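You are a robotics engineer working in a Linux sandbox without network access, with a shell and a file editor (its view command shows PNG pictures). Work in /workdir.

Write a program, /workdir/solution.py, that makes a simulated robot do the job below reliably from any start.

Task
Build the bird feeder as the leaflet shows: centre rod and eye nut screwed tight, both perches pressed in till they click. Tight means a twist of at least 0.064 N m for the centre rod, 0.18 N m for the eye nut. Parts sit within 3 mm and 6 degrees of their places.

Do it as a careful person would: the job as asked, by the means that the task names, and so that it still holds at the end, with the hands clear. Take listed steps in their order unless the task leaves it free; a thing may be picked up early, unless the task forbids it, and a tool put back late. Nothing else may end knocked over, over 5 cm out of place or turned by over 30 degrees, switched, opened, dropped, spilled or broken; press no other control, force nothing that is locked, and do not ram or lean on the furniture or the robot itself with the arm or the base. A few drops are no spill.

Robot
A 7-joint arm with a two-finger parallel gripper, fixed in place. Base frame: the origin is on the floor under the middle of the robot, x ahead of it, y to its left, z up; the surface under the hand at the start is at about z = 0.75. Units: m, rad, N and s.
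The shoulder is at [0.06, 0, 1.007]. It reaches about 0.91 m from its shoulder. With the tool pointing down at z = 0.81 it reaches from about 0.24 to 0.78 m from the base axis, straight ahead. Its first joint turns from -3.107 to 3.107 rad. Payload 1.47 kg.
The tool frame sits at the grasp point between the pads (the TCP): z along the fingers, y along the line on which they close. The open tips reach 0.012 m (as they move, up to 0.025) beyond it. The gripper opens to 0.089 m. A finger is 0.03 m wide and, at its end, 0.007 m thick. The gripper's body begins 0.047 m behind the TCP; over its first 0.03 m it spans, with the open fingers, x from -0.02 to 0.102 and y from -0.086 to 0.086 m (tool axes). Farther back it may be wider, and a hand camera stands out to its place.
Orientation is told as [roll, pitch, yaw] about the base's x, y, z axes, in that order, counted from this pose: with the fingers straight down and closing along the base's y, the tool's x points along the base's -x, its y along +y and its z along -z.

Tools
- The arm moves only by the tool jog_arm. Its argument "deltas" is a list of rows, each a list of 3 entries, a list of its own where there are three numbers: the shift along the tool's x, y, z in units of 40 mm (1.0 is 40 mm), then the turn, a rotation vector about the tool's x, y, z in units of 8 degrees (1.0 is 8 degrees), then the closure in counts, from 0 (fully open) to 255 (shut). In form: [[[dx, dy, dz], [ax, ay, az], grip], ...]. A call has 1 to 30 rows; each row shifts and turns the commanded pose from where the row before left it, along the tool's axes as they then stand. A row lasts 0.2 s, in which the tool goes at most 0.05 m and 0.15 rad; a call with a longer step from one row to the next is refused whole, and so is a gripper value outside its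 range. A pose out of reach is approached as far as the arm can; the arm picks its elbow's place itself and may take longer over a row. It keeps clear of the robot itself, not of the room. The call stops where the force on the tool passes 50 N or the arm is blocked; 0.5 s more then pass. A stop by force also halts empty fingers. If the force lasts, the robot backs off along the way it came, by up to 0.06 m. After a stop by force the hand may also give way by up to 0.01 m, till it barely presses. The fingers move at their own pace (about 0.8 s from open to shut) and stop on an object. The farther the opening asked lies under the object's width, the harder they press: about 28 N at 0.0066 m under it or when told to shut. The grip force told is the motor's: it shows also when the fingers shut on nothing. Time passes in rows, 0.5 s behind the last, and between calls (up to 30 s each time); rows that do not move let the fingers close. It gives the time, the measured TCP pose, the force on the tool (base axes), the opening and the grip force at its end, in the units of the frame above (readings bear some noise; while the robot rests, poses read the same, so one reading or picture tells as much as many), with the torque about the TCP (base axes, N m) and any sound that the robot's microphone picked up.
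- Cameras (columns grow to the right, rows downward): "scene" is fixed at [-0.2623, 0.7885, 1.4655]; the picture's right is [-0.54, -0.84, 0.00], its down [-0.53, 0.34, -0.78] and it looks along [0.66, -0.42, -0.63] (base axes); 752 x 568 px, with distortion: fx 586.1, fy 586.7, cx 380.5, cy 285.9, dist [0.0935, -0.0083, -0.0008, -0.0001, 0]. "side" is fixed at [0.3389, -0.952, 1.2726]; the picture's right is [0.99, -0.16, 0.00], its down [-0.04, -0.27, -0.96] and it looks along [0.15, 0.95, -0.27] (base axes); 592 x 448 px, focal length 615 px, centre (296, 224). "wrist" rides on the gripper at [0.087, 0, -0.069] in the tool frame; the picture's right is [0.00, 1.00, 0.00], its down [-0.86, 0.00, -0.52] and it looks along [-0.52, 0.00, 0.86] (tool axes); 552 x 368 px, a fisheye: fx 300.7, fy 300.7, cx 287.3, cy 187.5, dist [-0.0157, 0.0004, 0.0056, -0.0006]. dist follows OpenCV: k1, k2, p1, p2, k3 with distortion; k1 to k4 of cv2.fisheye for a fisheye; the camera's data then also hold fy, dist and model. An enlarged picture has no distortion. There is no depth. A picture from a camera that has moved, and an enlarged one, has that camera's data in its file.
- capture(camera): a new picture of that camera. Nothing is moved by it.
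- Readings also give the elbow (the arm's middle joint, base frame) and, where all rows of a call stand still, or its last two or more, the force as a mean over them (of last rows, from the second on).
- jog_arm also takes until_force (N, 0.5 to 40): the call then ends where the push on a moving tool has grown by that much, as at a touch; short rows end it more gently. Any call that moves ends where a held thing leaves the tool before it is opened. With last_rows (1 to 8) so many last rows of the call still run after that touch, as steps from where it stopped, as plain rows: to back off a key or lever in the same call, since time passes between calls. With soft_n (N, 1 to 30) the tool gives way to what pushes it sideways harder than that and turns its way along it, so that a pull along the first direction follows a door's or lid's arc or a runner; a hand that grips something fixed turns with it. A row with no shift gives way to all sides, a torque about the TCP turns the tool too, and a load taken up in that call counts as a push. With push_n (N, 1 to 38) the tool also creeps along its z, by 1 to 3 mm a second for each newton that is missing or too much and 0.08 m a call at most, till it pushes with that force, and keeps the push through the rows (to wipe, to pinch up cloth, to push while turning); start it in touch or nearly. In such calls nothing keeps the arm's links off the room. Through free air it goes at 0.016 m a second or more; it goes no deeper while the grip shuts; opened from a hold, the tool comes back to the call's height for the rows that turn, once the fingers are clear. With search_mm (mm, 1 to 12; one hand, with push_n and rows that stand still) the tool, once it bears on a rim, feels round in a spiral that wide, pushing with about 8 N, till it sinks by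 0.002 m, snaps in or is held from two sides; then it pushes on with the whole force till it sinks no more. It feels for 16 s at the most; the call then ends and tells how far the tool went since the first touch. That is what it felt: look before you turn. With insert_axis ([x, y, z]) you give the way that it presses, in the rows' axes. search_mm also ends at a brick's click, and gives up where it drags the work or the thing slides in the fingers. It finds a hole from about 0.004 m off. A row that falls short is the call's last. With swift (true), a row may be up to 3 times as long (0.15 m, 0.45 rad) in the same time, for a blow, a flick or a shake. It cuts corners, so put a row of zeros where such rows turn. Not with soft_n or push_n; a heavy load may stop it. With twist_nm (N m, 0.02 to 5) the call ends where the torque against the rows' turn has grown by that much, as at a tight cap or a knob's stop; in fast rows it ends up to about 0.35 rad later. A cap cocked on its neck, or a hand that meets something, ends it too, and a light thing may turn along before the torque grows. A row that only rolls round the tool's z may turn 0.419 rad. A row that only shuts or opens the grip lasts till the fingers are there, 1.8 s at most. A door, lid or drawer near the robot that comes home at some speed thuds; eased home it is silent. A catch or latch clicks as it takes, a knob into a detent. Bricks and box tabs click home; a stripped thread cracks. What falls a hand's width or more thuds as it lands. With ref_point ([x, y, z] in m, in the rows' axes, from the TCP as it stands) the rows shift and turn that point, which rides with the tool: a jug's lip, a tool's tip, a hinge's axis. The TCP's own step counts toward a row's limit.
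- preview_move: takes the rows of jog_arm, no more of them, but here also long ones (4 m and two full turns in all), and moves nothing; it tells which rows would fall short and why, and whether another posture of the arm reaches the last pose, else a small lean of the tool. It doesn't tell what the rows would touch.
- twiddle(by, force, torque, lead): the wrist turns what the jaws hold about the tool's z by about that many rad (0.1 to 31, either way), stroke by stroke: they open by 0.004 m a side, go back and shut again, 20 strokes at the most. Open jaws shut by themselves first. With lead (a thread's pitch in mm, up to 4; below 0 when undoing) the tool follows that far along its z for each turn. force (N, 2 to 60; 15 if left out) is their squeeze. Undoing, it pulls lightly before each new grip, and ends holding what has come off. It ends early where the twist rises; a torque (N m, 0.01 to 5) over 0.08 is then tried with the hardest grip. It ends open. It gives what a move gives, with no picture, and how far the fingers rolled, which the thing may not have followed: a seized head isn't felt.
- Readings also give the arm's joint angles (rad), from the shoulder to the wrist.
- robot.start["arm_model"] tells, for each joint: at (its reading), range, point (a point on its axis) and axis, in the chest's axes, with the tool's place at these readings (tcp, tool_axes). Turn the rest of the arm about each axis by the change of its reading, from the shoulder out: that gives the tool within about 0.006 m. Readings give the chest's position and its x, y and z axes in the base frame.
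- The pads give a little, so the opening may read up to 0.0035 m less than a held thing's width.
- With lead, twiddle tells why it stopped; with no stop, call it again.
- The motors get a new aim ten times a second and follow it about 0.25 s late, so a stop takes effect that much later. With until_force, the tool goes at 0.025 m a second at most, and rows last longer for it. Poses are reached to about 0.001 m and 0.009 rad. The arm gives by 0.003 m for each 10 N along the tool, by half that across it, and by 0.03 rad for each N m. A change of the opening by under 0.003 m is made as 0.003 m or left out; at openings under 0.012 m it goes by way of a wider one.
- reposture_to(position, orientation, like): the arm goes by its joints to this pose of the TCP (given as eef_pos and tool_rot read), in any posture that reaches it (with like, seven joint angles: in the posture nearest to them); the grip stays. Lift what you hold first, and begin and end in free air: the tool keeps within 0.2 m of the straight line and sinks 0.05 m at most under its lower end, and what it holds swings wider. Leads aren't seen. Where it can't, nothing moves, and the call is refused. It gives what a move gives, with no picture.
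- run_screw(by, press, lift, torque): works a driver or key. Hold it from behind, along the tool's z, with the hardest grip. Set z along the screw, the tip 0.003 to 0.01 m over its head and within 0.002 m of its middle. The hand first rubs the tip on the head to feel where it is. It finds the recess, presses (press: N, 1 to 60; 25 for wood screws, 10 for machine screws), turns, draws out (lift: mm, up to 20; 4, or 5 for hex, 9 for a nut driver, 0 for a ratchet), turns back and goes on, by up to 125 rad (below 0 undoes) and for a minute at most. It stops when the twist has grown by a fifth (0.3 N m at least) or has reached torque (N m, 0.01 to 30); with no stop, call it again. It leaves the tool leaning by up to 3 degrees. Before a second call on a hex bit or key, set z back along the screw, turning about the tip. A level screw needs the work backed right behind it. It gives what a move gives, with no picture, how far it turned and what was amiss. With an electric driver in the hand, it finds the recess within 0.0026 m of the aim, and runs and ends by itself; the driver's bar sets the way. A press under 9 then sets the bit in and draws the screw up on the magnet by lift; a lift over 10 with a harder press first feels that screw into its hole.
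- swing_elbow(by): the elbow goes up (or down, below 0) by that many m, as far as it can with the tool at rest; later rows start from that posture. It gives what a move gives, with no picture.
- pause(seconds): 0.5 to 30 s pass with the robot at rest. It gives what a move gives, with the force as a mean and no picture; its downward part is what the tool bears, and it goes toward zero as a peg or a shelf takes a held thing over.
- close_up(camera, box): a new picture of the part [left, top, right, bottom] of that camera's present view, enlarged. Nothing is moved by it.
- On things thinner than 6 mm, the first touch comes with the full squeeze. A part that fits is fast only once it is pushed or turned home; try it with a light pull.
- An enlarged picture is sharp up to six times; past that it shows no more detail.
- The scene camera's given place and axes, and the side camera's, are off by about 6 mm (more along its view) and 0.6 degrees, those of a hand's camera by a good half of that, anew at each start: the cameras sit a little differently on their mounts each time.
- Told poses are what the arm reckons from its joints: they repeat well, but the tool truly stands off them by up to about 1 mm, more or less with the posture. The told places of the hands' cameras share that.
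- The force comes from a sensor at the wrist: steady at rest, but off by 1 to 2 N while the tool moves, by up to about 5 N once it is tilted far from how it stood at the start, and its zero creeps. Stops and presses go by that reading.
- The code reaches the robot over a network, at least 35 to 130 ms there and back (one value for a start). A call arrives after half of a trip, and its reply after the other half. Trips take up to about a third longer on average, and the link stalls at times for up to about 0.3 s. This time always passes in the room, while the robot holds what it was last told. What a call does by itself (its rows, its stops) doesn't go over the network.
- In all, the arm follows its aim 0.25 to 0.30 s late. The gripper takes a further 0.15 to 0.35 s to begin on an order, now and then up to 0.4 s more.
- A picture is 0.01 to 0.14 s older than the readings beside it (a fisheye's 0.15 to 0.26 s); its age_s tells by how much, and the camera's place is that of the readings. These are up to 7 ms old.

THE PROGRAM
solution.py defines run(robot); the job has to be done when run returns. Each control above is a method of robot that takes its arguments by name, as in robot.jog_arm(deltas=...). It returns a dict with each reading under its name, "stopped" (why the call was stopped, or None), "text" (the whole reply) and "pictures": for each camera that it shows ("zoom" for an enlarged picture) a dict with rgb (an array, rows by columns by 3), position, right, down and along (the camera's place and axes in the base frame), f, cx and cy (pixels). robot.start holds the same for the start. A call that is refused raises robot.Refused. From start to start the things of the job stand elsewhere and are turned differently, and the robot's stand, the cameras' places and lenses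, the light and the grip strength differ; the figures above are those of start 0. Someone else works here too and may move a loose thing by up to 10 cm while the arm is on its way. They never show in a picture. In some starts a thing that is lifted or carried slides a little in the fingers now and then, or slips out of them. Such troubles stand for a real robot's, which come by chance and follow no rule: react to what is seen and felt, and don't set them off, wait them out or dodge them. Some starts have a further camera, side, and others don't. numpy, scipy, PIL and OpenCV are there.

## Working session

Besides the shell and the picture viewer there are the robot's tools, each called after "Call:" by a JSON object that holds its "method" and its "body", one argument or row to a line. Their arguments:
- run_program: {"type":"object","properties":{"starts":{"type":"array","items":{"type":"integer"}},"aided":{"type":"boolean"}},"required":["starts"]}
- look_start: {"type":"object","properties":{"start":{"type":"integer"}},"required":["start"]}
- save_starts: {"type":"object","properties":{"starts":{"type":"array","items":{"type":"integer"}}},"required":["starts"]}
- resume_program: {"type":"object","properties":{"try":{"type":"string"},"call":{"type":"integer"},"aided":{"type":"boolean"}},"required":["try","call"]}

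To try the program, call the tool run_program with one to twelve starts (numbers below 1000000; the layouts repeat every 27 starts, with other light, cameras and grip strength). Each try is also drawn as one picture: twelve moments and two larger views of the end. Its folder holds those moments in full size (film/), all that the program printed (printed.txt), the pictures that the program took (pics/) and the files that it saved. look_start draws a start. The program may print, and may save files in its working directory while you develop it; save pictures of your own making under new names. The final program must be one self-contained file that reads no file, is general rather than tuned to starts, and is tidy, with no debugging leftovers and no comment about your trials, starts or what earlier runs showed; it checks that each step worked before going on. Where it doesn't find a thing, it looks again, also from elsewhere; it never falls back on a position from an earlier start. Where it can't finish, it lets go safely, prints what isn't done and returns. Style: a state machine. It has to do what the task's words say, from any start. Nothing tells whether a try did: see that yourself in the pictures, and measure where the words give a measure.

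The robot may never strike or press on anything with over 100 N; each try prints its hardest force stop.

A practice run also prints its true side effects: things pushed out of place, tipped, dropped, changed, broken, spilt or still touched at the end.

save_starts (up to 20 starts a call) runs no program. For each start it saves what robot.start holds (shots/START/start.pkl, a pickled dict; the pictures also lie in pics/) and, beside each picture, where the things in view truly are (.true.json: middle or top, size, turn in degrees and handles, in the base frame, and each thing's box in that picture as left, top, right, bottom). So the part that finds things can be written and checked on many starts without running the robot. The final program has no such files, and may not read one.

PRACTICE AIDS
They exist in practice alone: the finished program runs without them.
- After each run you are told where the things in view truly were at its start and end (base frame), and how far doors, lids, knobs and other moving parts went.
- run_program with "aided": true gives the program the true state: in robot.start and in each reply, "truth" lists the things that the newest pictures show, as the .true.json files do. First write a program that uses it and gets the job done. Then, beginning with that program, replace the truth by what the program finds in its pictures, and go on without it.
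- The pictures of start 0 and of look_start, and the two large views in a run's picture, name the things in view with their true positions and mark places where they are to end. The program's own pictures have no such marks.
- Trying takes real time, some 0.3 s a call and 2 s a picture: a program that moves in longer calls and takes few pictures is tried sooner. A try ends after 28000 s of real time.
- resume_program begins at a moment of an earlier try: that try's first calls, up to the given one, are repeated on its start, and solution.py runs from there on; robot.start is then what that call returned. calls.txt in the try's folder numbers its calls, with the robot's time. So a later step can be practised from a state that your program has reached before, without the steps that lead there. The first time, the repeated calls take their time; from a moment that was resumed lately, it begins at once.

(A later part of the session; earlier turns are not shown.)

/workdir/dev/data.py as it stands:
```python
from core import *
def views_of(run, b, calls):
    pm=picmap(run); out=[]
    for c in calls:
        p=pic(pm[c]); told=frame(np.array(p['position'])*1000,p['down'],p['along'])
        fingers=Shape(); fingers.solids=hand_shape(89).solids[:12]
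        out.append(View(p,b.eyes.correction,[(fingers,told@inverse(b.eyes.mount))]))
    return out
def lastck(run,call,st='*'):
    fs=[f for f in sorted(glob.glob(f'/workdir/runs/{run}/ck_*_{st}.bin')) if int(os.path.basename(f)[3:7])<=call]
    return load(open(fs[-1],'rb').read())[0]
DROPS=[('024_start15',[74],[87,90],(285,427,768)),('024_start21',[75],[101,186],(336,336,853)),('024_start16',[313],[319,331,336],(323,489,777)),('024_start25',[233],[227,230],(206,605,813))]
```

```bash
cd /workdir/dev; cat src/i_build.py
```

```text
# ----------------------------------------------------------------------------------------------
# The job, as a state machine: each state does one step, checks it and returns the next state
# ----------------------------------------------------------------------------------------------
class Builder:
    PATIENCE = 30

    def __init__(self, robot):
        self.arm, self.bench = Arm(robot), Bench()
        self.pilot, self.planner = Pilot(self.arm, self.bench), Planner(self.arm, self.bench)
        self.eyes = Eyes(robot, self.arm, self.bench, self.pilot)
        self.views = [View(picture) for picture in robot.start["pictures"].values()]
        self.part = self.plan = self.target = self.trouble = None
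        self.tries = self.misses = self.measures = self.strokes = 0
        self.slack = 0.0

    def work(self, state):
        while state:
            on_state(self, state)
            try:
                state = state()
            except Setback as setback:
                trace("SETBACK", setback)
                self.trouble = setback
                self.tries += 1
                state = self.recover if self.tries < self.PATIENCE else self.give_up

    # ---- getting to know the bench ----

    def find_board(self):
        """Finds the feeder floor in the pictures at hand, else in new ones from all over the table."""
        bench = self.bench
        bench.board = None
        board = find_floor(self.views, bench.level)
        for bearing in rad([0, 45, -45, 90, -90]):
            spot = (450 * np.cos(bearing), 450 * np.sin(bearing), bench.level)
            if board is None and self.eyes.go_to_see(spot, 450, bearing + np.pi, 0):
                board = find_floor([self.eyes.wide()], bench.level)
        if board is None:
            self.views = self.eyes.from_the_room()
            raise Setback("the feeder floor is not to be seen")
        bench.board = board if board[:3, 1] @ board[:3, 3] > 0 else board @ HALF_TURN
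        return self.calibrate

    def calibrate(self):
        """Looks at the floor from all round, to learn how the hand camera sits."""
        board, self.views = self.bench.board, []
        way_round = 1 if self.arm.joints[6] < 0 else -1
        for azimuth, slant in rad([(40, 31), (110, 10), (180, 25), (250, 42), (320, 15)]):
            if self.eyes.go_to_see(apply(board, FLOOR_TOP * Z), 330, heading(board[:3, 3]) - way_round * azimuth, slant):
                self.views.append(self.eyes.close(apply(board, FLOOR.corners), 14))
        self.eyes.calibrate(self.views, height_known=False)
        return self.touch_floor

    def touch_floor(self):
        """Feels the height of the floor with the tips of the shut fingers."""
        arm, bench = self.arm, self.bench
        tools = [bench.board @ shift(x, -50, FLOOR_TOP + tip_depth(0)) @ yaw @ DOWN
                 for x in (92, -92) for yaw in turns_about(Z, 4)]
        tools = [tool for tool in tools if self.pilot.can_stand(raised(tool, 20), 6)]
        if not tools:
            raise Setback("the floor is out of reach")
        tool = min(tools, key=lambda tool: apart(arm.aim, tool)[1])
        arm.closure_for(0)
        self.pilot.travel(raised(tool, 20))
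        arm.trim()
        touched = arm.follow([raised(tool, -18)], step=1.3, until_force=2)
        bench.board = raised(bench.board, (arm.pose - tool)[2, 3])
        arm.rise(30)
        miss = self.eyes.calibrate(self.views, height_known=True)
        trace("calibrated", miss, bench.board[:3, 3], deg6(difference(UPRIGHT, self.eyes.correction)))
        if not touched or miss > 0.5:
            raise Setback("the floor is not where it was seen")
        arm.closure_for(WIDE_OPEN)
        return self.survey

    def overview(self):
        """Pictures of the whole board from above."""
        board, views = self.bench.board, []
        for x in (-330, -110, 110, 330):
            if self.eyes.go_to_see(apply(board, (x, 0, 0)), 380, heading(-board[:3, 1]), 0):
                views.append(self.eyes.close(apply(board, rectangle(x, 10, 0, 480, 480)), 0))
        return views

    def find(self, part, views, near=None, guesses=()):
        """Notes where the pictures, or closer looks at what they hint at, show a part. Says whether they do."""
        tried = []
        for find in Hunt(part, views, self.bench).finds(near, guesses):
            centre = apply(find.pose, part.shape.centre)
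            trace("find", part.name, centre, find.merit, find.fullness, find.share)
            if len(tried) < 3 and all(np.linalg.norm(centre - other) > 25 for other in tried):
                tried.append(centre)
                pose = find.pose if find.fullness > 0.4 and find.share > 0.6 else self.look_closely(part, find.pose)
                if pose is not None:
                    self.bench.note(part, pose)
                    return True
        return False

    def look_closely(self, part, pose):
        """The pose in which close looks show a part that lies loose about here, or None."""
        centre = apply(pose, part.shape.centre)
        self.views = self.eyes.look_round(centre, part.shape, 2 if part.rack is None else 3)
        finds = Hunt(part, self.views, self.bench).finds(centre, [pose])
        trace("close", [(round(float(f.merit)), round(float(f.fullness), 2), round(float(f.share), 2)) for f in finds[:3]])
        return finds[0].pose if finds[0].fullness > 0.2 and finds[0].share > 0.45 else None

    def survey(self):
        """Sees which way round the board lies, and where the leaflet and the loose parts are."""
        bench, views = self.bench, self.overview()
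        racks = [fit(FITTINGS, board, views, (2, 2, 0.5, 0.1, 0.1, 0.5)) for board in (bench.board, bench.board @ HALF_TURN)]
        trace("racks", [round(float(r.share), 2) for r in racks])
        if racks[1].share > racks[0].share:
            bench.board = bench.board @ HALF_TURN
        self.eyes.calibrate_room()
        bench.leaflet = find_leaflet(views + self.eyes.from_the_room()[:1], bench.board, bench.things())
        trace("leaflet", None if bench.leaflet is None else bench.leaflet[:3, 3])
        for part in sorted(bench.parts, key=lambda part: -np.ptp(part.shape.bounds, axis=0).prod()):
            if part.pose is None:
                self.find(part, views)
        return self.choose

    # ---- fetching a part ----

    def choose(self):
        """Goes on to the next step of the leaflet."""
        part = next((part for part in self.bench.parts if not part.fitted), None)
        if part is None:
            return self.inspect
        self.part, self.plan, self.tries, self.misses, self.strokes = part, None, 0, 0, 0
        return self.search if part.pose is None else self.locate

    def search(self):
        """Looks for the part round where it was last, then over the whole bench."""
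        part, bench, eyes = self.part, self.bench, self.eyes
        self.arm.closure_for(WIDE_OPEN)
        if part.pose is not None:
            point = apply(bench.board, apply(part.pose, part.shape.centre) * (1, 1, 0))
            views = [eyes.close(ball(point, 170), 0) for azimuth, slant in rad([(180, 0), (125, 35), (235, 35)])
                     if eyes.go_to_see(point, 370, heading(point) + azimuth + 0.3 * CHANCE.normal(), slant)]
            if self.find(part, views, point, [bench.board @ seat for seat in (part.place, part.rack) if seat is not None]):
                return self.locate
        if self.find(part, self.overview()) or self.find(part, eyes.from_the_room()):
            return self.locate
        self.tries += 4
        raise Lost("it is not to be seen")

    def look_in_seat(self):
        """The part's pose, if a close look shows it about where it is thought to be in its rack or place; else None."""
        part, bench = self.part, self.bench
        pose, others = bench.pose(part), bench.things(part, BOARD)
        self.views = self.eyes.look_round(apply(pose, part.shape.centre), part.shape)
        seen, loose = (fit(part.shape, pose, self.views, spread, others, shift(part.shape.centre))
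                       for spread in ((2.5, 2.5, 0.3, 0.05, 0.05, 1), (3, 3, 4, part.sway, 3, 3)))
        trace("seen at", seen.share, loose.share, deg6(difference(seen.pose, loose.pose)))
        if part.near(part.pose, part.place) or loose.share > seen.share + 0.12:
            seen = loose
        return seen.pose if seen.share > 0.45 else None

    def locate(self):
        """Takes a close look at where the part is thought to be."""
        part, bench = self.part, self.bench
        pose = bench.pose(part)
        seated = part.seated()
        seen = self.look_in_seat() if seated else self.look_closely(part, pose)
        if seen is None:
            raise Lost("it is not where it was")
        show(self.views, part.shape, seen, bench.things(part))
        trace("moved", deg6(difference(pose, seen)), true_at(self, seen))
        bench.note(part, seen)
        if part.kind.error(seen, pose)[0] > 12 + part.shape.radius / 4:
            raise Setback("it has moved")
        if part.kind is CUP or part.kind is GABLE and not seated:
            bench.note(part, self.right_way_round(seen))
        if part.sits() and part.fast:
            part.fitted = True
            return self.choose
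        return self.press if part.kind is PERCH and part.engaged() else self.take

    def right_way_round(self, pose):
        """The pose of a cup or a gable wall with its hollows on the right side, after more looks if need be."""
        kind, others = self.part.kind, self.bench.things(self.part)
        right = read_mark(kind.mark, pose, self.views, others)
        for side in SIDES:
            if right is None:
                azimuth = heading(side * pose[:3, :3] @ kind.mark.facing)
                views = self.eyes.look_at(apply(pose, kind.shape.centre), kind.shape, azimuth, rad(52), 30)
                right = read_mark(kind.mark, pose, self.views + views, others)
        return pose if right is None else right

    def adopt(self, plan):
        self.plan, self.target = plan, inverse(self.bench.board) @ plan.put.pose

    def take(self):
        """Has a last look from just above the part, and grips it."""
        part, bench, arm = self.part, self.bench, self.arm
        self.tries += 1
        if self.tries >= self.PATIENCE:
            raise Setback("it does not come to its place")
        plan = self.planner.plan(part)
        if plan is None:
            return self.shove
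        trace("plan", plan.cost, plan.final, plan.grip.spare, plan.grip.width, np.array(plan.grip.point), plan.grip.pose[:3, 2], np.degrees(apart(plan.grip.skew, UPRIGHT)[1]), plan.take.pose[2, :3], plan.put.pose[2, :3])
        self.adopt(plan)
        self.measures = 0
        pose, grip, others = plan.take.pose, plan.grip.skew @ plan.grip.pose, bench.things(part)
        arm.closure_for(plan.take.opening)
        self.pilot.travel(backed(pose @ grip, Planner.HOVER))
        arm.trim()
        view = self.eyes.close(apply(pose, part.shape.corners), 14)
        level = inverse(pose) @ shift(apply(pose, part.shape.centre))
        seen = fit(part.shape, pose, [view], (2, 2, 0.3, 0.2, 0.2, 2), others, level)
        show([view], part.shape, seen.pose, others)
        trace("hover", seen.share, deg6(difference(pose @ level, seen.pose @ level)))
        if seen.share < 0.3:
            raise Setback("it has moved")
        tool = fit(part.shape, pose, [view, *self.views], (1, 1, 0.3, 0.1, 0.1, 1), others, level, False).pose @ grip
        scraping = plan.grip.spare and bench.room(hand_shape(round(plan.grip.width)), tool, others, 2) < 1.6
        part.fumbled.append(plan.grip.pose)
        stopped = arm.follow([backed(tool, Planner.HOVER - 8), backed(tool, -1.2 * scraping)], step=5, until_force=5)
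        if stopped and apart(arm.pose, tool)[0] > 2.5:
            raise Setback("the fingers met something")
        arm.set_gap(0)
        trace("gap", arm.gap, arm.force, deg6(difference(tool, arm.pose)), stopped)
        if not self.grips_it():
            raise Setback("the fingers did not get it")
        self.pilot.held = inverse(plan.grip.pose @ motion(difference(tool, arm.pose) * (1, 0, 1, 0, 1, 0)))
        if part.twist and part.engaged():
            return self.screw
        self.pilot.load, arm.snapped = part, False
        return self.lift

    def shove(self):
        """Pushes a part that offers no grip to a freer place, with the shut fingers."""
        part, arm = self.part, self.arm
        if part.seated():
            raise Setback("the fingers can't get at it")
        tool, way = self.planner.shove(part)
        trace("NOTE shove", way @ self.bench.board[:3, :3], tool[:3, 2], apply(inverse(self.bench.board) @ tool, tip_depth(0) * Z))
        arm.closure_for(0)
        self.pilot.travel(raised(tool, 30))
        arm.trim()
        if arm.follow([raised(tool, 6), raised(tool, -1.5)], step=2, until_force=2):
            if (arm.pose - tool)[2, 3] > 2.5:
                raise Setback("the fingers met something")
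            arm.move(raised(arm.aim, 0.6))
        arm.follow([shift(way) @ arm.aim], step=4, until_force=6)
        trace("shoved", arm.force, arm.reply["stopped"])
        back = shift(-6 * unit(way)) @ arm.aim
        self.bench.note(part, shift((back - tool)[:3, 3] * (1, 1, 0)) @ self.bench.pose(part))
        arm.move(back)
        arm.rise(30)
        arm.closure_for(WIDE_OPEN)
        return self.locate

    def lift(self):
        """Lifts the part a little, and sets it down again for a new grip if it has slid or swung far."""
        part, arm = self.part, self.arm
        start = arm.aim
        arm.rise(25, backed)
        if not self.holding():
            raise Lost("it slipped out of the fingers")
        slide = self.slide_seen()
        if np.linalg.norm(slide * (1, 1, 1, 0, 30, 0)) > 10 and len(part.fumbled) < 6:
            trace("NOTE put back")
            arm.follow([start], step=2.5, until_force=3)
            self.let_go(self.plan.take.opening)
            return self.locate
        part.fumbled.pop()
        return self.carry

    def grips_it(self):
        width = self.plan.grip.width
        return max(width - 3.5, 0.8) < self.arm.gap < width + 3

    def holding(self):
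        return self.pilot.load is not None and self.grips_it()

    def tool_for(self, pose):
        """The tool's pose with the held part at this pose on the board."""
        return self.bench.board @ pose @ inverse(self.pilot.held)

    def tool_at(self, height):
        """The tool's pose with the held part so high over its target."""
        return self.tool_for(raised(self.target, height))

    def height(self):
        """How high the held part is over its target."""
        centre = self.part.shape.centre
        return (apply(self.arm.pose @ self.pilot.held, centre) - apply(self.bench.board @ self.target, centre))[2]

    def carry(self):
        """Brings the part over its place, or over the spot where it is to be set down for another grip."""
< truncated lines 292-357 >
...ide * (1, 1, 1, 0, 100, 0)) > 2.5:
            return self.measure
        if not self.plan.final:
            return self.set_down
        return {GABLE: self.tilt_in, TROUGH: self.tilt_in, CUP: self.tilt_in, PANE: self.slide_in}.get(part.kind, self.lower)

    def measure(self):
        """Holds the part up to the fixed cameras, to see how it lies in the fingers now."""
        self.measures += 1
        self.eyes.show_to_room()
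        self.allow_for(self.slide_seen())
        if np.dot(apart(self.pilot.held, inverse(self.plan.grip.pose)), (1, 60)) > 8:
            self.adopt(self.planner.mended(self.part, self.plan, self.pilot.held))
            trace("NOTE mended", self.plan.final, self.target[:3, 3])
        return self.carry

    # ---- putting it in ----

    def state(self, tag):
        trace(tag, self.height(), deg6(difference(self.bench.board @ shift(self.target[:3, 3]), self.arm.pose @ self.pilot.held @ inverse(self.target) @ shift(self.target[:3, 3]))),
              self.arm.force, self.arm.gap, (self.arm.reply["stopped"] or "")[:20])

    def guide(self, poses, force, step=4.0):
        """Takes the held part through poses on the board. Says whether it met less than this force."""
        return not self.arm.follow([self.tool_for(pose) for pose in poses], step, 0.04, until_force=force)

    def tilt_in(self):
        """Sets one corner into its slot, slides it against the walls, and rights the part on the way down."""
        part, target = self.part, self.target
        across = (1, 0) if self.misses % 2 == 0 else (0.8, 0.6)
        half, tilt, inside = {GABLE: ((6, 30), (8, 3.5), (2.6, 3.5)),
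                              TROUGH: ((62, 3), (2, 12), (3.5, 2.2)),
                              CUP: np.outer((17, 8, 3.2), across)}[part.kind]
        inside = np.multiply(inside, (1, 1.35, 0.7)[self.misses % 3])
        hand = apply(inverse(self.bench.board), self.tool_for(target)[:3, 3])
        sides = np.where(np.abs(target[:2, 3]) > 1, np.sign(target[:2, 3]), np.copysign(1, hand[:2])) * np.sign(half)
        corner = target[:3, 3] + np.append(sides * half, part.rim)
        lean = np.cross(Z, np.append(sides * rad(tilt), 0))

        def pose(inward, depth, share):
            return shift(-np.append(sides * inward, depth)) @ about(corner, share * lean) @ raised(target, part.rim)

        self.guide([pose(inside, -6, 1)], 6, step=8)
        for stage, force in (((inside, 2, 1), 6), ((-1.3, 2.8, 1), 10), ((-1, 3.8, 0), 10)):
            self.guide([pose(*stage)], force)
            self.state("stage")
        self.guide([raised(target, 2), raised(target, -0.5)], 6)
        self.state("down")
        if part.rim - 4 < self.height() < part.rim + 2 and part.kind is not TROUGH:
            self.arm.feel_for_hole(3)
            self.state("felt")
        if 1.5 < self.height() < part.rim - 2.5:
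            self.arm.follow([raised(self.arm.aim, -self.height() - 2)], step=4, until_force=12)
            self.state("down")
        if self.height() > part.rim - 4:
            raise Setback("it does not go in")
        return self.release

    def slide_in(self):
        """Hooks one end of a pane into its groove, then the other, each from the low side of the gable's slope."""
        target = self.target
        side = np.sign(target[1, 3])
        end = np.copysign(1, apply(inverse(self.bench.board), self.tool_for(target)[:3, 3])[0])
        higher = (0, 1, -1)[self.misses % 3]

        def pose(along, first, second):
            first, second = (np.array([x * 53.5, side * out, GROOVE_LIP - target[2, 3] + up + higher])
                             for x, (out, up) in ((end, first), (-end, second)))
            tilt = turn(np.cross(end * X, unit(first - second)))
            foot = target[:3, 3]
            return shift(foot + first + end * along * X) @ tilt @ shift(-foot - end * 53.5 * X) @ target

        for stage in ((-1.5, (3, 5), (3, 13)), (-1.5, (3, 0.6), (3, 8.6)), (-1.5, (-1.4, 0.6), (-1, 8.6)),
                      (-1.5, (-0.8, -3), (-0.8, 5)), (1.4, (0, -3), (3, 5)), (1.4, (0, -3.5), (3, 0.6)),
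                      (1.4, (0, -3.5), (-1.5, 0.6)), (1.2, (0, -5), (-1.1, -4)), (0, (0, -9), (0, -9))):
            if not self.guide([pose(*stage)], 4):
                self.state(str(stage))
                raise Setback("it does not go in")
        self.guide([raised(target, -1)], 5)
        self.state("down")
        if self.height() > 9:
            raise Setback("it does not go in")
        return self.release

    def lower(self):
        """Lowers a part straight, and feels for the way where it meets a rim."""
        part, arm = self.part, self.arm
        for twist in rad([0, 0.5, -1, 1.5, -2]):
            arm.follow([raised(arm.aim, -self.height() - 1.5)], step=4, until_force=5)
            self.state("down")
            if self.height() < 3:
                return self.centre_grip if part.twist else self.release
            if self.height() > part.rim + 3:
                break
            arm.follow([about(apply(arm.aim @ self.pilot.held, (0, 0, 0)), twist * Z) @ arm.aim])
            arm.feel_for_hole(3)
            self.state("felt")
        raise Setback("it does not go in")

    def centre_grip(self):
        """Takes a new grip on a part that stands on its thread, if it has slid off the axis of the hand."""
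        arm = self.arm
        tool = arm.aim @ self.pilot.held @ self.plan.grip.pose
        self.bench.note(self.part, arm.pose @ self.pilot.held)
        self.pilot.load = None
        if np.dot(apart(arm.aim, tool), (1, 40)) > 2:
            arm.set_gap(self.plan.take.opening)
            arm.move(tool, step=3)
            arm.set_gap(0)
            self.pilot.held = inverse(self.plan.grip.pose)
        return self.screw

    def twist_on(self, angle, **options):
        """Turns the held part on its thread. Says whether the twist stopped it."""
        arm = self.arm
        stopped = arm.follow([arm.aim @ shift(0, 0, share * angle / (2 * np.pi)) @ turn(Z * share * angle)
                              for share in (0.5, 1)], swing=0.2, **options)
        self.bench.note(self.part, arm.pose @ self.pilot.held)
        return stopped

    def grip_anew(self):
        """Lets go, takes the wrist half a turn back, and grips again at the height that the thread has reached."""
        arm = self.arm
        arm.set_gap(20 if self.part.kind is ROD else 44)
        self.slack = arm.twist
        back = raised(arm.aim, max(-self.height() - self.part.release - 1, 0))
        arm.move(*[back @ turn(-Z * np.pi * share) for share in (0.5, 1)], swing=0.4)
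        arm.set_gap(0)
        if not self.grips_it():
            raise Setback("the fingers did not get it")

    def screw(self):
        """Turns the part by half turns, with a new grip after each, till it resists."""
        while self.strokes < 36:
            self.strokes += 1
            if self.arm.joints[6] > 1.0:
                self.grip_anew()
            stopped = self.twist_on(min(1.5 - self.arm.joints[6], np.pi), twist_nm=0.04 + 0.35 * self.part.twist)
            if stopped or self.strokes < 3: self.state(f"stroke {self.strokes} {self.arm.joints[6]} {self.arm.reply['moment']}")
            if stopped:
                return self.tighten
        self.strokes = 0
        raise Setback("it does not come tight")

    def tighten(self):
        """Turns on in small steps till the twist is well over what is asked."""
        part, arm = self.part, self.arm
        log = []
        for step in range(30):
            if arm.joints[6] > 2.4:
                self.grip_anew()
            self.twist_on(0.1)
            first = self.slack - arm.twist
            arm.rest(1)
            lasting = self.slack - arm.twist
            log.append((round(first * 100), round(lasting * 100)))
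            if lasting > 1.25 * part.twist + 0.01 or first > 2 * part.twist + 0.01:
                trace("twist", self.slack, log)
                part.place = shift(part.place[:3, 3]) @ turn(Z * heading(part.pose[:3, 0]))
                return self.release
            if step > 1 and first < 0.035 + 0.1 * part.twist:
                break
        trace("NOTE not tight yet", self.slack, log)
        return self.screw

    def let_go(self, opening):
        self.arm.set_gap(opening)
        self.pilot.load = None
        self.arm.rise(30, backed)

    def release(self):
        part = self.part
        part.pose, part.fast = raised(part.place, part.release * (part.kind is PERCH)), part.kind is not PERCH
        self.let_go(self.plan.put.opening)
        return self.press if part.kind is PERCH else self.check

    def press(self):
        """Presses a perch into its clips with the tips of the shut fingers, harder each time, till it clicks."""
        part, arm = self.part, self.arm
        tool = self.planner.press(part)
        arm.closure_for(0)
        self.pilot.travel(raised(tool, 18))
        arm.trim()
        for force in (12, 20, 28, 35, 40):
            if not arm.follow([raised(tool, 8), raised(tool, -3 - 0.6 * force)][force > 12:], step=1.5, until_force=force):
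                raise Setback("it is not in its clips")
            height = (arm.pose - tool)[2, 3]
            trace("press", force, height, deg6(difference(tool, arm.pose)), arm.force, arm.snapped)
            if height < 1.6 and (arm.snapped or force == 40):
                arm.snapped, part.fast, part.pose = False, True, part.place
                arm.rise(30)
                arm.closure_for(WIDE_OPEN)
                return self.check
        raise Setback("it does not click")

    def check(self):
        """Looks, from more sides if need be, whether the part sits in its place."""
        part, bench, self.views = self.part, self.bench, []
        centre = apply(bench.board @ part.place, part.shape.centre)
        inward = heading(bench.board[:3, :3] @ -part.place[:3, 3]) if part.place[:2, 3].any() else heading(centre)
        pivot = shift(part.shape.centre)
        for veer, slant in rad([(-40, 45), (40, 45), (0, 10), (100, 35)]):
            views = self.eyes.look_at(centre, part.shape, inward + veer, slant, 30)
            if views and not self.views:
                self.see_floor([self.eyes.close(apply(bench.board, FLOOR.corners), 5)], bench.things(FLOOR, BOARD))
                views += self.eyes.from_the_room(apply(bench.board @ part.place, part.shape.corners))
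            self.views += views
            others = [*bench.things(part, FLOOR), (FLOOR, raised(bench.board, -1))]
            seen = fit(part.shape, bench.board @ part.place, self.views, (1, 1, 5, part.sway, 3, 1), others, pivot)
            bench.note(part, seen.pose)
            trace("check", len(self.views), seen.share, seen.length, deg6(difference(part.place @ pivot, part.pose @ pivot)), true_at(self, bench.board @ part.place))
            if seen.share > 0.55 and seen.length > 30 and part.sits():
                show(self.views, part.shape, seen.pose, others)
                if part.kind is CUP:
                    bench.note(part, self.right_way_round(seen.pose))
                part.fitted = part.sits()
                break
        if part.kind is PANE and self.tries < 8 and self.walls_splayed():
            part.fitted = part.fast = False
        if not part.fitted:
            raise Setback("it does not sit in its place")
        part.pose = part.place
        return self.choose

    def walls_splayed(self):
        """Whether the gable walls lean apart, as they do where a pane has missed a groove."""
        bench, tops = self.bench, []
        for wall in (part for part in bench.parts if part.kind is GABLE):
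            seen = fit(wall.shape, bench.pose(wall), self.views, (0.5, 0.5, 0.5, 0.5, 4, 0.5), bench.things(wall))
            tops.append(apply(seen.pose if seen.share > 0.45 else bench.pose(wall), 85 * Z))
        trace("walls", np.linalg.norm(tops[0] - tops[1]))
        return np.linalg.norm(tops[0] - tops[1]) > 116.5

    # ---- trouble, and the end ----

    def recover(self):
        """Gets the hand clear after a setback, and picks the step to go on with."""
        arm, pilot, part = self.arm, self.pilot, self.part
        if self.holding():
            self.misses += 1
            arm.rise(np.clip(part.rim + 15 - self.height(), 5, 160))
            if self.misses % 3 == 0 and not part.near(part.pose, part.rack):
                self.turn_back()
                return self.carry
            return self.measure
        if pilot.load is not None:
            self.bench.note(part, self.bench.laid_flat(part.kind, arm.pose @ pilot.held))
            self.trouble = Lost(self.trouble)
        self.let_go(max(arm.gap, self.plan.take.opening if self.plan else WIDE_OPEN))
        if part is None:
            return self.find_board
        return self.search if part.pose is None or isinstance(self.trouble, Lost) else self.locate

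    def turn_back(self):
        """Changes the plan, so that the part goes back to where it was taken from."""
        self.adopt(self.plan._replace(put=self.plan.take, settled=self.plan.take.pose, final=False))

    def give_up(self):
        """Puts back what is in the fingers, and lets go."""
        trace("GIVE UP")
        if self.holding():
            with contextlib.suppress(Setback):
                self.arm.rise(40)
                self.turn_back()
                self.carry()
            with contextlib.suppress(Setback):
                self.arm.follow([raised(self.arm.aim, -self.height() - 8)], step=3, until_force=3)
        with contextlib.suppress(Setback):
            self.let_go(max(self.arm.gap, self.plan.take.opening if self.plan else WIDE_OPEN))
        print(f"Stopped at the {self.part.name if self.part else 'feeder floor'}: {self.trouble}.")
        return self.report

    def inspect(self):
        """Has a last look at the feeder from above, and goes back to a part that has left its place."""
        bench, views = self.bench, []
        for azimuth in rad([60, 120]):
            if self.eyes.go_to_see(apply(bench.board, 50 * Z), 380, heading(bench.board[:3, 0]) + azimuth, rad(25)):
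                views.append(self.eyes.close(apply(bench.board, ball(50 * Z, 150)), 0))
        self.see_floor(views, bench.things(FLOOR, BOARD))
        for part in bench.parts:
            seen = fit(part.shape, bench.pose(part), views, (1, 1, 1, 1, 1, 1), bench.things(part, FLOOR))
            trace("inspect", part.name, seen.share, seen.length)
            if seen.length > 40 and seen.share < 0.3 and not part.doubted:
                part.fitted, part.doubted = False, True
        return self.report if all(part.fitted for part in bench.parts) else self.choose

    def report(self):
        missing = [part.name for part in self.bench.parts if not part.fitted]
        print(f"Not done: {', '.join(missing)}." if missing else "The bird feeder is built.")


def run(robot):
    builder = Builder(robot)
    builder.work(builder.find_board)
```

```bash
cd /workdir/dev; sed -n 288,360p src/i_build.py; cat src/h_plan.py
```

```text
        return (apply(self.arm.pose @ self.pilot.held, centre) - apply(self.bench.board @ self.target, centre))[2]

    def carry(self):
        """Brings the part over its place, or over the spot where it is to be set down for another grip."""
        goal = self.tool_at(self.part.rim + 15 if self.plan.final else 22)
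        self.pilot.travel(self.arm.over(goal, 20))
        if not self.holding():
            raise Lost("it slipped out of the fingers")
        if self.arm.follow([goal], step=5, until_force=5):
            raise Setback("it meets something on its way down")
        return self.line_up

    def set_down(self):
        """Sets the part down for another grip; at a nook it feels for the slot."""
        in_nook = apart(self.plan.settled, self.plan.put.pose)[1] > 0.01
        for aside in (0, 1.5, -1.5, 3, -3, 4.5, -4.5) if in_nook else (0,):
            target = self.target @ shift(aside * Y)
            self.guide([raised(target, 17), raised(target, -8)], 2.5, step=1.5)
            self.state("set")
            if self.height() < 6:
                break
        self.bench.note(self.part, self.plan.settled)
        self.let_go(self.plan.put.opening)
        return self.locate

    def see_floor(self, views, others):
        """Notes where the floor has got to between its fences."""
        for spread in ((1.5, 1.5, 0.2, 0.05, 0.05, 0.5), (8, 8, 5, 2, 2, 2)):
            floor = fit(FLOOR, self.bench.board, views, spread, others)
            trace("floor", floor.share, floor.length, deg6(difference(self.bench.board, floor.pose)))
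            if floor.share > 0.72 and floor.length > 50:
                return self.bench.follow_floor(floor.pose)

    def slide_seen(self):
        """How all cameras see the part to have slid along the pads and turned on them, as a motion at the pads."""
        part, held, tool = self.part, self.pilot.held, self.arm.pose
        corners = apply(tool @ held, part.shape.corners)
        corners = np.concatenate([corners, corners - 15 * Z])
        self.views = [view.reduced(2.5 * np.linalg.norm(corners.mean(0) - view.eye))
                      for view in [self.eyes.close(corners, 16), *self.eyes.from_the_room(corners)]]
        down, others = unit(tool[2, :3] * (-1, 0, -1)), self.bench.things(part, BOARD)
        pads = inverse(held) @ PADS
        still = fit(part.shape, tool @ held, self.views, (1, 0.6, 1, 0.3, 0.7, 0.3), others, pads)
        moves = [shift(sunk * down) for sunk in (0, 11, 22)]
        if self.plan.grip.spare:
            point = apply(held, self.plan.grip.point)
            axis = Y * np.sign(np.cross(apply(held, part.shape.centre) - point, down)[1])
            moves += [about(point, axis * swing) for swing in rad([15, 30, 45, 65, 85])]
        slid = [fit(part.shape, tool @ move @ held, self.views, (7, 0.6, 7, 0.3, 8, 0.3), others, pads) for move in moves]
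        gains = [(support(seen) - support(still)) / (still.length + 1) for seen in slid]
        seen = slid[np.argmax(gains)]
        slide = difference(tool @ PADS, seen.pose @ pads) * (1, 0, 1, 0, 1, 0)
        trace("in hand", still.share, seen.share, still.length, np.array(gains), deg6(slide), true_at(self, tool @ held))
        if max(gains) > 0.03: show(self.views, part.shape, seen.pose, others)
        return slide * (seen.share > 0.45 and max(gains) > 0.03)

    def allow_for(self, slide):
        """Takes over so much of a slide as is more than the cameras' doubt."""
        slide = slide * np.repeat([np.linalg.norm(slide[:3]) > 2.5, abs(slide[4]) > rad(1.2)], 3)
        self.pilot.held = PADS @ motion(slide) @ inverse(PADS) @ self.pilot.held

    def line_up(self):
        """Looks at the floor, and whether the part has slid in the fingers."""
        part, bench, arm = self.part, self.bench, self.arm
        arm.trim()
        if np.linalg.norm(self.target[:2, 3]) < 100:
            self.see_floor([self.eyes.close(apply(bench.board, FLOOR.corners), 5)],
                           [*bench.things(part, FLOOR, BOARD), (part.shape, arm.pose @ self.pilot.held)])
        slide = self.slide_seen()
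        if self.measures < 2 and np.linalg.norm(slide * (1, 1, 1, 0, 100, 0)) > 2.5:
            return self.measure
        if not self.plan.final:
            return self.set_down
# ----------------------------------------------------------------------------------------------
# Choosing grips
# ----------------------------------------------------------------------------------------------
Stance = collections.namedtuple("Stance", "cost pose opening")
Plan = collections.namedtuple("Plan", "cost grip take put settled final")


class Planner:
    """Chooses how to take a part and how to set it down, within reach and clear of all things."""

    STEEPEST = rad(68)
    HOVER = 48

    def __init__(self, arm, bench):
        self.arm, self.bench = arm, bench

    def leaning(self, tools):
        """What the hand's lean costs in these poses."""
        lean = np.arccos(np.clip(-tools[..., 2, 2], -1, 1))
        return np.where(lean < self.STEEPEST, (lean / rad(35)) ** 2 + 1.5 * np.maximum(-tools[..., 2, 0], 0), np.inf)

    def strain(self, tool, rise):
        """The cost of a pose for the arm: without bounds where it is out of reach."""
        low = self.arm.kinematics.solve(tool)
        high = None if low is None else self.arm.kinematics.solve(backed(tool, rise))
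        if high is None or abs(high[6] - low[6]) > 1:
            return np.inf
        return 2 * max(0.95 - high[3], 0) + max(abs(low[6]) - 2.5, 0) + 0.3 * max(abs(low[4]) - 0.8, 0)

    def stance(self, part, grip, pose, margins, rise, bound=np.inf):
        """The best of the equal poses of a part for this grip, with the opening for it, or None.

        The open fingers keep one of the margins from the part, and the hand can draw back so far.
        """
        things, best = self.bench.things(part), None
        poses = pose @ np.array(part.kind.twins)
        costs = self.leaning(poses @ grip.pose)
        for cost, twin in zip(np.sort(costs), poses[np.argsort(costs)]):
            if cost >= bound - 0.02:
                break
            tool = twin @ grip.pose
            for margin in margins:
                opening = min(round(grip.width + 2 * margin), int(WIDE_OPEN))
                room = self.bench.room(hand_shape(round(grip.width)), tool, things, 8.0)
                for height in range(0, int(rise) + 1, 12):
                    if room >= 0.4:
                        room = self.bench.room(hand_shape(opening), backed(tool, height),
                                               things + [(part.shape, twin)] * (grip.spare and height > 0), room)
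                total = cost + 1.5 / room - 1.5 / 8 + 4 / margin - 4 / margins[0] if room >= 0.4 else np.inf
                if total < bound:
                    total += self.strain(tool, rise)
                if total < bound:
                    best, bound = Stance(total, twin, opening), total
                if room > 4:
                    break
        return best

    def take(self, part, grip, pose, bound=np.inf):
        return self.stance(part, grip._replace(pose=grip.skew @ grip.pose), pose, (8, 5, 3), self.HOVER, bound)

    @staticmethod
    def price(part, grip):
        """The cost of a grip, with more for each like it that has failed."""
        return grip.cost + 3 * sum(np.dot(apart(grip.pose, pose), (1, 40)) < 12 for pose in part.fumbled)

    @staticmethod
    def finishes(part, grip):
        """Whether a grip is fit for putting the part in."""
        return not grip.spare and not (part.twist and grip.pose[2, 2] > -0.999)

    def direct(self, part, pose):
        """The best plan that takes a part from this pose to its place in one grip, or None."""
        best = None
        goal = self.bench.board @ raised(part.place, part.release)
        for grip in sorted(part.kind.plain_grips, key=lambda grip: grip.cost):
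            price = self.price(part, grip)
            bound = (np.inf if best is None else best.cost) - price
            take = self.finishes(part, grip) and self.take(part, grip, pose, bound)
            put = take and self.stance(part, grip, goal, (2,), part.rim + 20, bound - take.cost)
            if put:
                best = Plan(price + take.cost + put.cost, grip, take, put, goal, True)
        return best

    def press(self, part):
        """The tool's pose with the tips of the shut fingers on a perch that is in its place."""
        choices = [(grip.cost + stance.cost, stance.pose @ grip.pose) for grip in FINGERTIPS
                   if (stance := self.stance(part, grip, self.bench.board @ part.place, (0.5,), 36))]
        if not choices:
            raise Setback("it is out of reach")
        return min(choices, key=lambda choice: choice[0])[1]

    def handiness(self, point, room):
        """How good a place with so much room round it is for working there."""
        return room - abs(np.linalg.norm(point[:2]) - 470) / 5

    def spots(self, part):
        """Free places on the board, well apart and within easy reach, the best first."""
        things = self.bench.things(part, BOARD)
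        rated = []
        for x, y in itertools.product(range(-360, 361, 20), range(-125, 116, 20)):
            point = apply(self.bench.board, (x, y, 0))
            probes = point + np.outer((5, 60, 120), Z)
            room = min(shape.distance(apply(inverse(pose), probes), 90.0) for shape, pose in things)
            if room > 30:
                rated.append((self.handiness(point, room), point))
        spots = []
        for _, point in sorted(rated, key=lambda item: -item[0]):
            if len(spots) < 5 and all(np.linalg.norm(point - other) > 80 for other in spots):
                spots.append(point)
        return spots

    def stops(self, part):
        """Where a part can wait for another grip: for each way of resting, a list of stops for each spot."""
        kind, bench, spots = part.kind, self.bench, self.spots(part)

        def free(stops, *ground):
            things = bench.things(part, *ground)
            return [stop for stop in stops if bench.room(kind.shape, stop.settled, things, 3) >= 3]

        def at(spot, rest):
            poses = [shift(spot - apply(pose, kind.shape.centre) * (1, 1, 0)) @ pose for pose in kind.headings(rest, 12)]
            return free([Stop(pose, pose) for pose in poses], BOARD)

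        ways = [[at(spot, rest) for spot in spots] for rest in kind.rests]
        ways += [[free([Stop(*bench.board @ np.array(nook))], BOARD, FLOOR, FITTINGS)] for nook in kind.nooks]
        return [[stops for stops in way if stops] for way in ways if any(way)]

    def ease(self, kind, pose, relief=None):
        """For each grip, a lower bound of its cost at this pose; without bounds where the hand would dig in."""
        tools = (pose @ np.array(kind.twins))[:, None] @ np.array([grip.pose for grip in kind.grips])
        costs, widths = self.leaning(tools), np.array([round(grip.width) for grip in kind.grips])
        for width in set(widths.tolist()):
            chosen = np.isfinite(costs) & (widths == width)
            corners = np.concatenate([hand_shape(width).corners, hand_shape(width + 6).solids[0].corners,
                                      hand_shape(width + 6).solids[1].corners])
            points = corners @ tools[chosen][:, :3, :3].transpose(0, 2, 1) + tools[chosen][:, None, :3, 3]
            ground = self.bench.ground(pose[:3, 3]) if relief is None else relief.heights(points)
            costs[chosen] += np.where((points[..., 2] - ground).min(1) < 0.3, np.inf, 0)
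        return costs.min(0)

    def plan(self, part):
        """The first move of the shortest series that brings a part to its place, or None."""
        pose = self.bench.pose(part)
        return self.direct(part, pose) or Detour(self, part).plan(pose)

    def mended(self, part, plan, held):
        """The plan for a part that has slid in the fingers: as before if that still works, else to the easiest stop."""
        grip = plan.grip._replace(pose=inverse(held))
        put = self.stance(part, grip, plan.put.pose, (2,), 36)
        if put:
            return plan._replace(put=put, settled=plan.settled @ inverse(plan.put.pose) @ put.pose)
        bound = np.inf
        for stop in joined(joined(self.stops(part))):
            put = self.stance(part, grip, stop.put, (4, 2), 36, bound)
            if put:
                bound = put.cost
                plan = plan._replace(put=put, settled=stop.settled @ inverse(stop.put) @ put.pose, final=False)
        return plan

    def behind(self, part, direction):
        """A pose of the shut fingers, as low as can be, from which they can push a part in a direction; or None."""
        bench, hand, thing = self.bench, hand_shape(0), (part.shape, self.bench.pose(part))
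        centre, corners = apply(thing[1], part.shape.centre), apply(thing[1], part.shape.corners)
        for height, lean, side in itertools.product(np.arange(corners[:, 2].min() + 1, corners[:, 2].max(), 4),
                                                    rad([0, 20, -20]), SIDES):
            tool = frame((*centre[:2], height + 7 * abs(lean)), side * direction, pointing(heading(direction), lean))
            tools = [shift(-back * direction) @ tool @ shift(-tip_depth(0) * Z)
                     for back in np.arange(part.shape.radius + 20, 0, -3)]
            touch = next((k for k, tool in enumerate(tools) if bench.room(hand, tool, [thing], 1, False) < -0.5), 0)
            if touch > 2 and self.strain(tools[touch - 3], 30) < 3 and all(
                    bench.room(hand, raised(tools[touch - 3], rise), bench.things(), 0.5) >= 0.5 for rise in (0, 12, 30)):
                return tools[touch - 3]
        return None

    def shove(self, part):
        """Where to put the shut fingers beside a part, and the shift with which they push it to a freer place."""
        bench, shape, pose = self.bench, part.shape, self.bench.pose(part)
        centre, things = apply(pose, shape.centre), bench.things(part)
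        start, rated = bench.room(shape, raised(pose, 1.5), things, 1.0), []
        for direction in ring((0, 0, 0), 1, count=24):
            tool = self.behind(part, direction)
            for way in np.outer(range(12, 121 * (tool is not None), 12), direction):
                ground = bench.ground(centre + way)
                if (bench.room(shape, shift(way + 1.5 * Z) @ pose, things, 1.0) < start - 1
                        or bench.room(hand_shape(0), shift(way + 7 * direction) @ tool, things, 0.4) < 0.4
                        or ground < min(bench.level, bench.ground(centre))):
                    break
                flat = bench.laid_flat(part.kind, shift(way) @ pose)
                under = [BOARD] * int(ground >= bench.level) + [FLOOR] * int(ground > bench.level)
                overhang = TABLE_EDGE + 70 - apply(inverse(bench.board) @ flat, shape.corners)[:, 1].min()
                room = bench.room(shape, flat, bench.things(part, *under), 30.0, table=False) - max(overhang, 0) / 2
                rating = self.handiness(centre + way, 4 * room) - abs(np.linalg.norm(way) - 40) / 8
                rated.append((rating + 3 * CHANCE.normal(), tool, way + 7 * direction))
        if not rated:
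            raise Setback("the fingers can't get at it")
        return max(rated, key=lambda item: item[0])[1:]


class Detour:
    """Finds how to bring a part to its place by way of stops, at each of which it gets a new grip.

    The outlooks have, for each way of resting and each grip, a lower bound of the cost of setting the part down so
    and finishing from there: the first in one more move, the second in two, and so on.
    """

    MOST_STOPS = 4
    EFFORT = 12000

    def __init__(self, planner, part):
        self.planner, self.part, self.ways = planner, part, planner.stops(part)
        self.prices = np.array([planner.price(part, grip) for grip in part.kind.grips])
        self.relief = Relief(planner.bench.board, planner.bench.things(part))
        self.settings, self.outlets, self.outlooks, self.effort = {}, {}, [], 0
        puts, takes = (np.array([planner.ease(part.kind, way[0][0][k]) for way in self.ways]) for k in (0, 1))
        onward = np.where([planner.finishes(part, grip) for grip in part.kind.grips],
                          planner.ease(part.kind, planner.bench.board @ raised(part.place, part.release)), np.inf)
        while self.ways and len(self.outlooks) < self.MOST_STOPS:
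            self.outlooks.append(puts + (takes + onward + self.prices).min(1, keepdims=True))
            onward = self.outlooks[-1].min(0)

    def plan(self, pose):
        """The best first move of a series with as few stops as can be, or None."""
        for later in range(len(self.outlooks)):
            self.effort = 0
            plans = list(itertools.islice(self.moves(pose, later), 6))
            if plans:
                return min(plans, key=lambda plan: plan.cost)
        return None

    def moves(self, pose, later):
        """The moves from a pose to a stop after which so many later stops are enough."""
        part, planner = self.part, self.planner
        costs = self.prices + self.outlooks[later].min(0)
        costs += planner.ease(part.kind, pose, self.relief)
        for index in np.argsort(costs)[:min(150, np.isfinite(costs).sum())]:
            grip = part.kind.grips[index]
            self.effort += 1
            take = self.effort < self.EFFORT and planner.take(part, grip, pose)
            if take and (index, later) not in self.settings:
                self.settings[index, later] = self.setting(index, later)
            if take and self.settings[index, later]:
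                cost, put, settled = self.settings[index, later]
                yield Plan(self.prices[index] + take.cost + cost, grip, take, put, settled, False)

    def setting(self, index, later):
        """How to set the part down in a grip so that it can go on: the cost, the stance and the pose it settles in."""
        grip, costs = self.part.kind.grips[index], self.outlooks[later][:, index]
        for way in np.argsort(costs)[:np.isfinite(costs).sum()]:
            for stops in self.ways[way]:
                self.effort += len(stops)
                puts = [(put, stop) for stop in stops
                        if (put := self.planner.stance(self.part, grip, stop.put, (4, 2), 36))]
                for put, stop in sorted(puts, key=lambda pair: pair[0].cost):
                    if self.goes_on(stop, later):
                        cost = put.cost + costs[way] - self.planner.leaning(put.pose @ grip.pose)
                        return cost, put, stop.settled @ inverse(stop.put) @ put.pose
        self.outlooks[later][:, index] = np.inf
        return None

    def goes_on(self, stop, later):
        """Whether the part can be brought from a stop to its place with so many later stops."""
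        if (id(stop), later) not in self.outlets:
            self.outlets[id(stop), later] = (next(self.moves(stop.settled, later - 1), None) if later
                                             else self.planner.direct(self.part, stop.settled))
        return self.outlets[id(stop), later] is not None
```

```bash
cd /workdir/dev; cat harness.py; cat t22.py t23.py t28.py; cat sb.py
```

```text
# ---------------- development harness ----------------
import base64, io, pickle, zlib, os, traceback
np.set_printoptions(suppress=True, linewidth=200, precision=2)
DEV = {"calls": 0, "n": 0, "robot": None, "log": None, "b": None}
def deg6(d): return (np.array(d) * [1, 1, 1, 57.3, 57.3, 57.3]).round(2)
def trace(*a):
    f = lambda x: f"{x:.2f}" if isinstance(x, (float, np.floating)) else x
    if DEV["log"] is None: DEV["log"] = open("trace.txt", "w")
    print("   ", *map(f, a), file=DEV["log"], flush=True)
def show(views, shape, pose, others=()):
    for v in views:
        im = v.rgb.copy()
        for u in Probes(shape, pose, v, others, 2).pixels: cv2.circle(im, tuple(int(round(a * 8)) for a in u), 7, (0, 255, 255), -1, cv2.LINE_AA, 3)
        DEV["n"] += 1; cv2.imwrite(f"show_{DEV['calls']:04d}_{DEV['n']:03d}.jpg", im[..., ::-1])
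ALWAYS = False
def true_at(b, pose):
    """true middle of the part less the believed one, in board axes, counted from the true floor"""
    if "truth" not in DEV: return ""
    c = apply(pose, b.part.shape.centre)
    word = {"first gable wall": "gable", "second gable wall": "gable", "first trough board": "trough", "second trough board": "trough"}.get(b.part.name, b.part.name.split()[-1])
    ts = [t for t in DEV["truth"] if word in t["name"]]; fl = [t for t in DEV["truth"] if "floor" in t["name"]]
    if not ts or not fl: return "no truth"
    t = min(ts, key=lambda t: np.linalg.norm(np.array(t["centre"]) * 1000 - c))
    off = np.array(fl[0]["centre"]) * 1000 - apply(b.bench.board, (0, 0, 16))
    return f"TRUE {((np.array(t['centre']) * 1000 - off - c) @ b.bench.board[:3, :3]).round(1)} tilt {t.get('tilt')}/{np.degrees(angle_between(pose[:3, 2], Z)):.0f}"
class Proxy:
    def __init__(s, robot): s._r = robot; s.start = robot.start; s.Refused = robot.Refused
    def __getattr__(s, name):
        def call(**k):
            DEV["calls"] += 1
            r = getattr(s._r, name)(**k)
            if "truth" in r and "pictures" in r and r["pictures"]: DEV["truth"] = r["truth"] + [t for t in DEV.get("truth", []) if not any(u["name"] == t["name"] for u in r["truth"])]
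            with open("replies.txt", "a") as f: print(DEV["calls"], name, {a: b for a, b in k.items() if a != "deltas"}, len(k.get("deltas", [])), r["text"][:1500].replace("\n", " | "), file=f)
            return r
        return call
def _named():
    g = globals(); d = {}
    for n, v in list(g.items()):
        if isinstance(v, (Kind, Shape)): d[n] = v
        if isinstance(v, Kind): d[n + ".shape"] = v.shape
    d["robot"] = DEV["robot"]; return d
class P(pickle.Pickler):
    def persistent_id(s, o):
        if isinstance(o, type) and o.__name__ in globals() and globals()[o.__name__] is o: return "class:" + o.__name__
        return s.ids.get(id(o))
class U(pickle.Unpickler):
    def persistent_load(s, k): return globals()[k[6:]] if k.startswith("class:") else _named()[k]
View.__getstate__ = lambda s: {k: v for k, v in s.__dict__.items() if k not in ("smooth", "tones")}
def _set(s, d):
    s.__dict__.update(d); s.smooth = cv2.GaussianBlur(s.rgb.astype(np.float32), (0, 0), 0.8); s.tones = np.log(s.smooth + 25)
View.__setstate__ = _set
def dump(o):
    f = io.BytesIO(); p = P(f); p.ids = {id(v): k for k, v in _named().items()}; p.dump(o); return zlib.compress(f.getvalue(), 1)
Bench.drift = np.eye(4); Part.sway = 3.0
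def load(data): return U(io.BytesIO(zlib.decompress(data))).load()
def on_state(b, state):
    name = state.__name__; part = b.part.name if b.part else ""
    trace(f"[{DEV['calls']}] t={b.arm.reply['clock']:.0f} {name} {part}")
    b.truth = DEV.get("truth")
    open(f"ck_{DEV['calls']:04d}_{name}.bin", "wb").write(dump((b, name, DEV["calls"])))
    if STOP and eval(STOP): raise SystemExit
def run(robot):
    DEV["robot"] = Proxy(robot)
    if RESUME:
        b, name, DEV["calls"] = load(base64.b64decode(RESUME)); state = getattr(b, START or name)
        for part, fresh in zip(b.bench.parts, kit()): part.rim, part.release = fresh.rim, fresh.release
        if "patch" in globals(): patch(b)
    else:
        b = Builder(DEV["robot"]); state = b.find_board
    try:
        b.work(state)
    except SystemExit: pass
    except Exception: trace(traceback.format_exc()[-1200:]); print("CRASH")
    trace("end", b.arm.reply["clock"])
from data import *
from PIL import Image
# survey: all loose parts in the overviews, against the truth
runs=sys.argv[1:]
for run in runs:
    f=sorted(glob.glob(f'/workdir/runs/{run}/ck_*_choose.bin'))[0]; c1=int(os.path.basename(f)[3:7]); b=load(open(f,'rb').read())[0]
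    c0=int(os.path.basename(glob.glob(f'/workdir/runs/{run}/ck_*_survey.bin')[0])[3:7])
    pm=picmap(run); calls=[c for c in pm if c0<c<=c1 and pic(pm[c])['position'][2]<1.2][:4]
    vs=views_of(run,b,calls); tr=truth(int(run.split('start')[1]))
    loose=[p for p in b.bench.parts if p.rack is None]; old={p.name:p.pose for p in loose}
    for p in loose: p.pose=None
    out=[]
    for p in sorted(loose,key=lambda part:-np.ptp(part.shape.bounds,axis=0).prod()):
        t=time.time(); fs=Hunt(p,vs,b.bench).finds(); f0=fs[0]; b.bench.note(p,f0.pose)
        c=apply(f0.pose,p.shape.centre); w=p.name.split()[-1]
        tt=min((x for x in tr if w in x['name']),key=lambda x:np.linalg.norm(np.array(x['centre'])*1000-c))
        tilt=np.degrees(angle_between(f0.pose[:3,2],Z))
        out.append(f"{w} {np.linalg.norm(np.array(tt['centre'])*1000-c):.1f} t{tilt:.0f}/{tt.get('tilt',0)} f{f0.fullness:.2f} s{f0.share:.2f} {time.time()-t:.0f}s")
    print(run,' | '.join(out),flush=True)
from data import *
from PIL import Image
ims=[];lab=[]
CASES=(DROPS+[("022_start7",[110],[110],None),("022_start15",[724],[729,732],None)]); CASES=[c for k,c in enumerate(CASES) if len(sys.argv)<2 or str(k) in sys.argv[1]]
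for run,wide,close,tr in CASES:
    b=lastck(run,wide[0],'search'); part=b.part; part.fumbled=[]; near=apply(b.bench.pose(part),part.shape.centre)
    vs=views_of(run,b,wide+close); t=time.time()
    fs=Hunt(part,vs,b.bench).finds(near); f=fs[0]; P=f.pose
    print(run,part.name,f'{time.time()-t:.1f}',[(round(float(f.merit)),round(float(f.fullness),2),round(float(f.share),2)) for f in fs[:5]],apply(P,part.shape.centre),tr,round(np.degrees(angle_between(P[:3,2],Z))))
    if part.kind.mark: P=read_mark(part.kind.mark,P,vs,b.bench.things(part))
    b.bench.note(part,P)
    for k in range(5):
        t=time.time(); pl=b.planner.plan(part)
        if pl is None:
            try:
                tool,way=b.planner.shove(part); print('   drag',way@b.bench.board[:3,:3],apply(inverse(b.bench.board),tool[:3,3]),tool[:3,2],f'{time.time()-t:.1f}s'); b.bench.note(part,b.bench.laid_flat(part.kind,shift(way)@b.bench.pose(part))); continue
            except Setback as e: print(e); break
        print('   ',f'{time.time()-t:.1f}s cost {pl.cost:.1f}',pl.final,pl.grip.spare,pl.grip.width,np.array(pl.grip.point),'lean',[round(np.degrees(angle_between((s.pose@pl.grip.pose)[:3,2],-Z))) for s in (pl.take,pl.put)],'up',pl.put.pose[2,:3],'at',apply(inverse(b.bench.board)@pl.put.pose,part.shape.centre),pl.take.opening)
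        if pl.final: break
        b.bench.note(part,pl.settled)
from data import *
def chain(b,n=5):
    part=b.part
    for k in range(n):
        t=time.time(); pl=b.planner.plan(part)
        if pl is None:
            try:
                tool,way=b.planner.shove(part); print('   drag',way@b.bench.board[:3,:3],apply(inverse(b.bench.board),tool[:3,3]),tool[:3,2],f'{time.time()-t:.1f}s'); b.bench.note(part,b.bench.laid_flat(part.kind,shift(way)@b.bench.pose(part))); continue
            except Setback as e: print(e); break
        print('   ',f'{time.time()-t:.1f}s cost {pl.cost:.1f}',pl.final,pl.grip.spare,pl.grip.width,np.array(pl.grip.point),'lean',[round(np.degrees(angle_between((s.pose@pl.grip.pose)[:3,2],-Z))) for s in (pl.take,pl.put)],'up',pl.put.pose[2,:3],'at',apply(inverse(b.bench.board)@pl.put.pose,part.shape.centre),pl.take.opening)
        if pl.final: break
        b.bench.note(part,pl.settled)
if __name__=='__main__':
    b=ck('025_start15',711,'take'); part=b.part; P=b.bench.pose(part); print(part.pose.round(2))
    ok=[g for g in part.kind.grips if b.planner.take(part,g,P)]; print(len(part.kind.grips),len(ok),collections.Counter(g.width for g in ok))
    print(np.array(b.planner.shoves(part)[:3])@b.bench.board[:3,:3], b.planner.drag(part)[1]@b.bench.board[:3,:3])
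    chain(b)
import re,sys,glob
for d in sorted(sum([glob.glob(f'/workdir/runs/{r}*') for r in sys.argv[1:]],[])):
    head=''; out=[]; last=None
    for l in open(d+'/trace.txt'):
        m=re.match(r'\s+\[(\d+)\] t=(\d+) (\w+) (.*)',l)
        if m: head=f'{m.group(1)} {m.group(3)} {m.group(4)}'
        elif re.search('SETBACK|GIVE UP|thud|crack|Error|NOTE',l):
            if (l,head.split()[1:])!=last: out.append(head+': '+l.strip()[:90])
            last=(l,head.split()[1:])
    print(d.split('/')[-1],l.strip(),*out,sep='\n   ')
```

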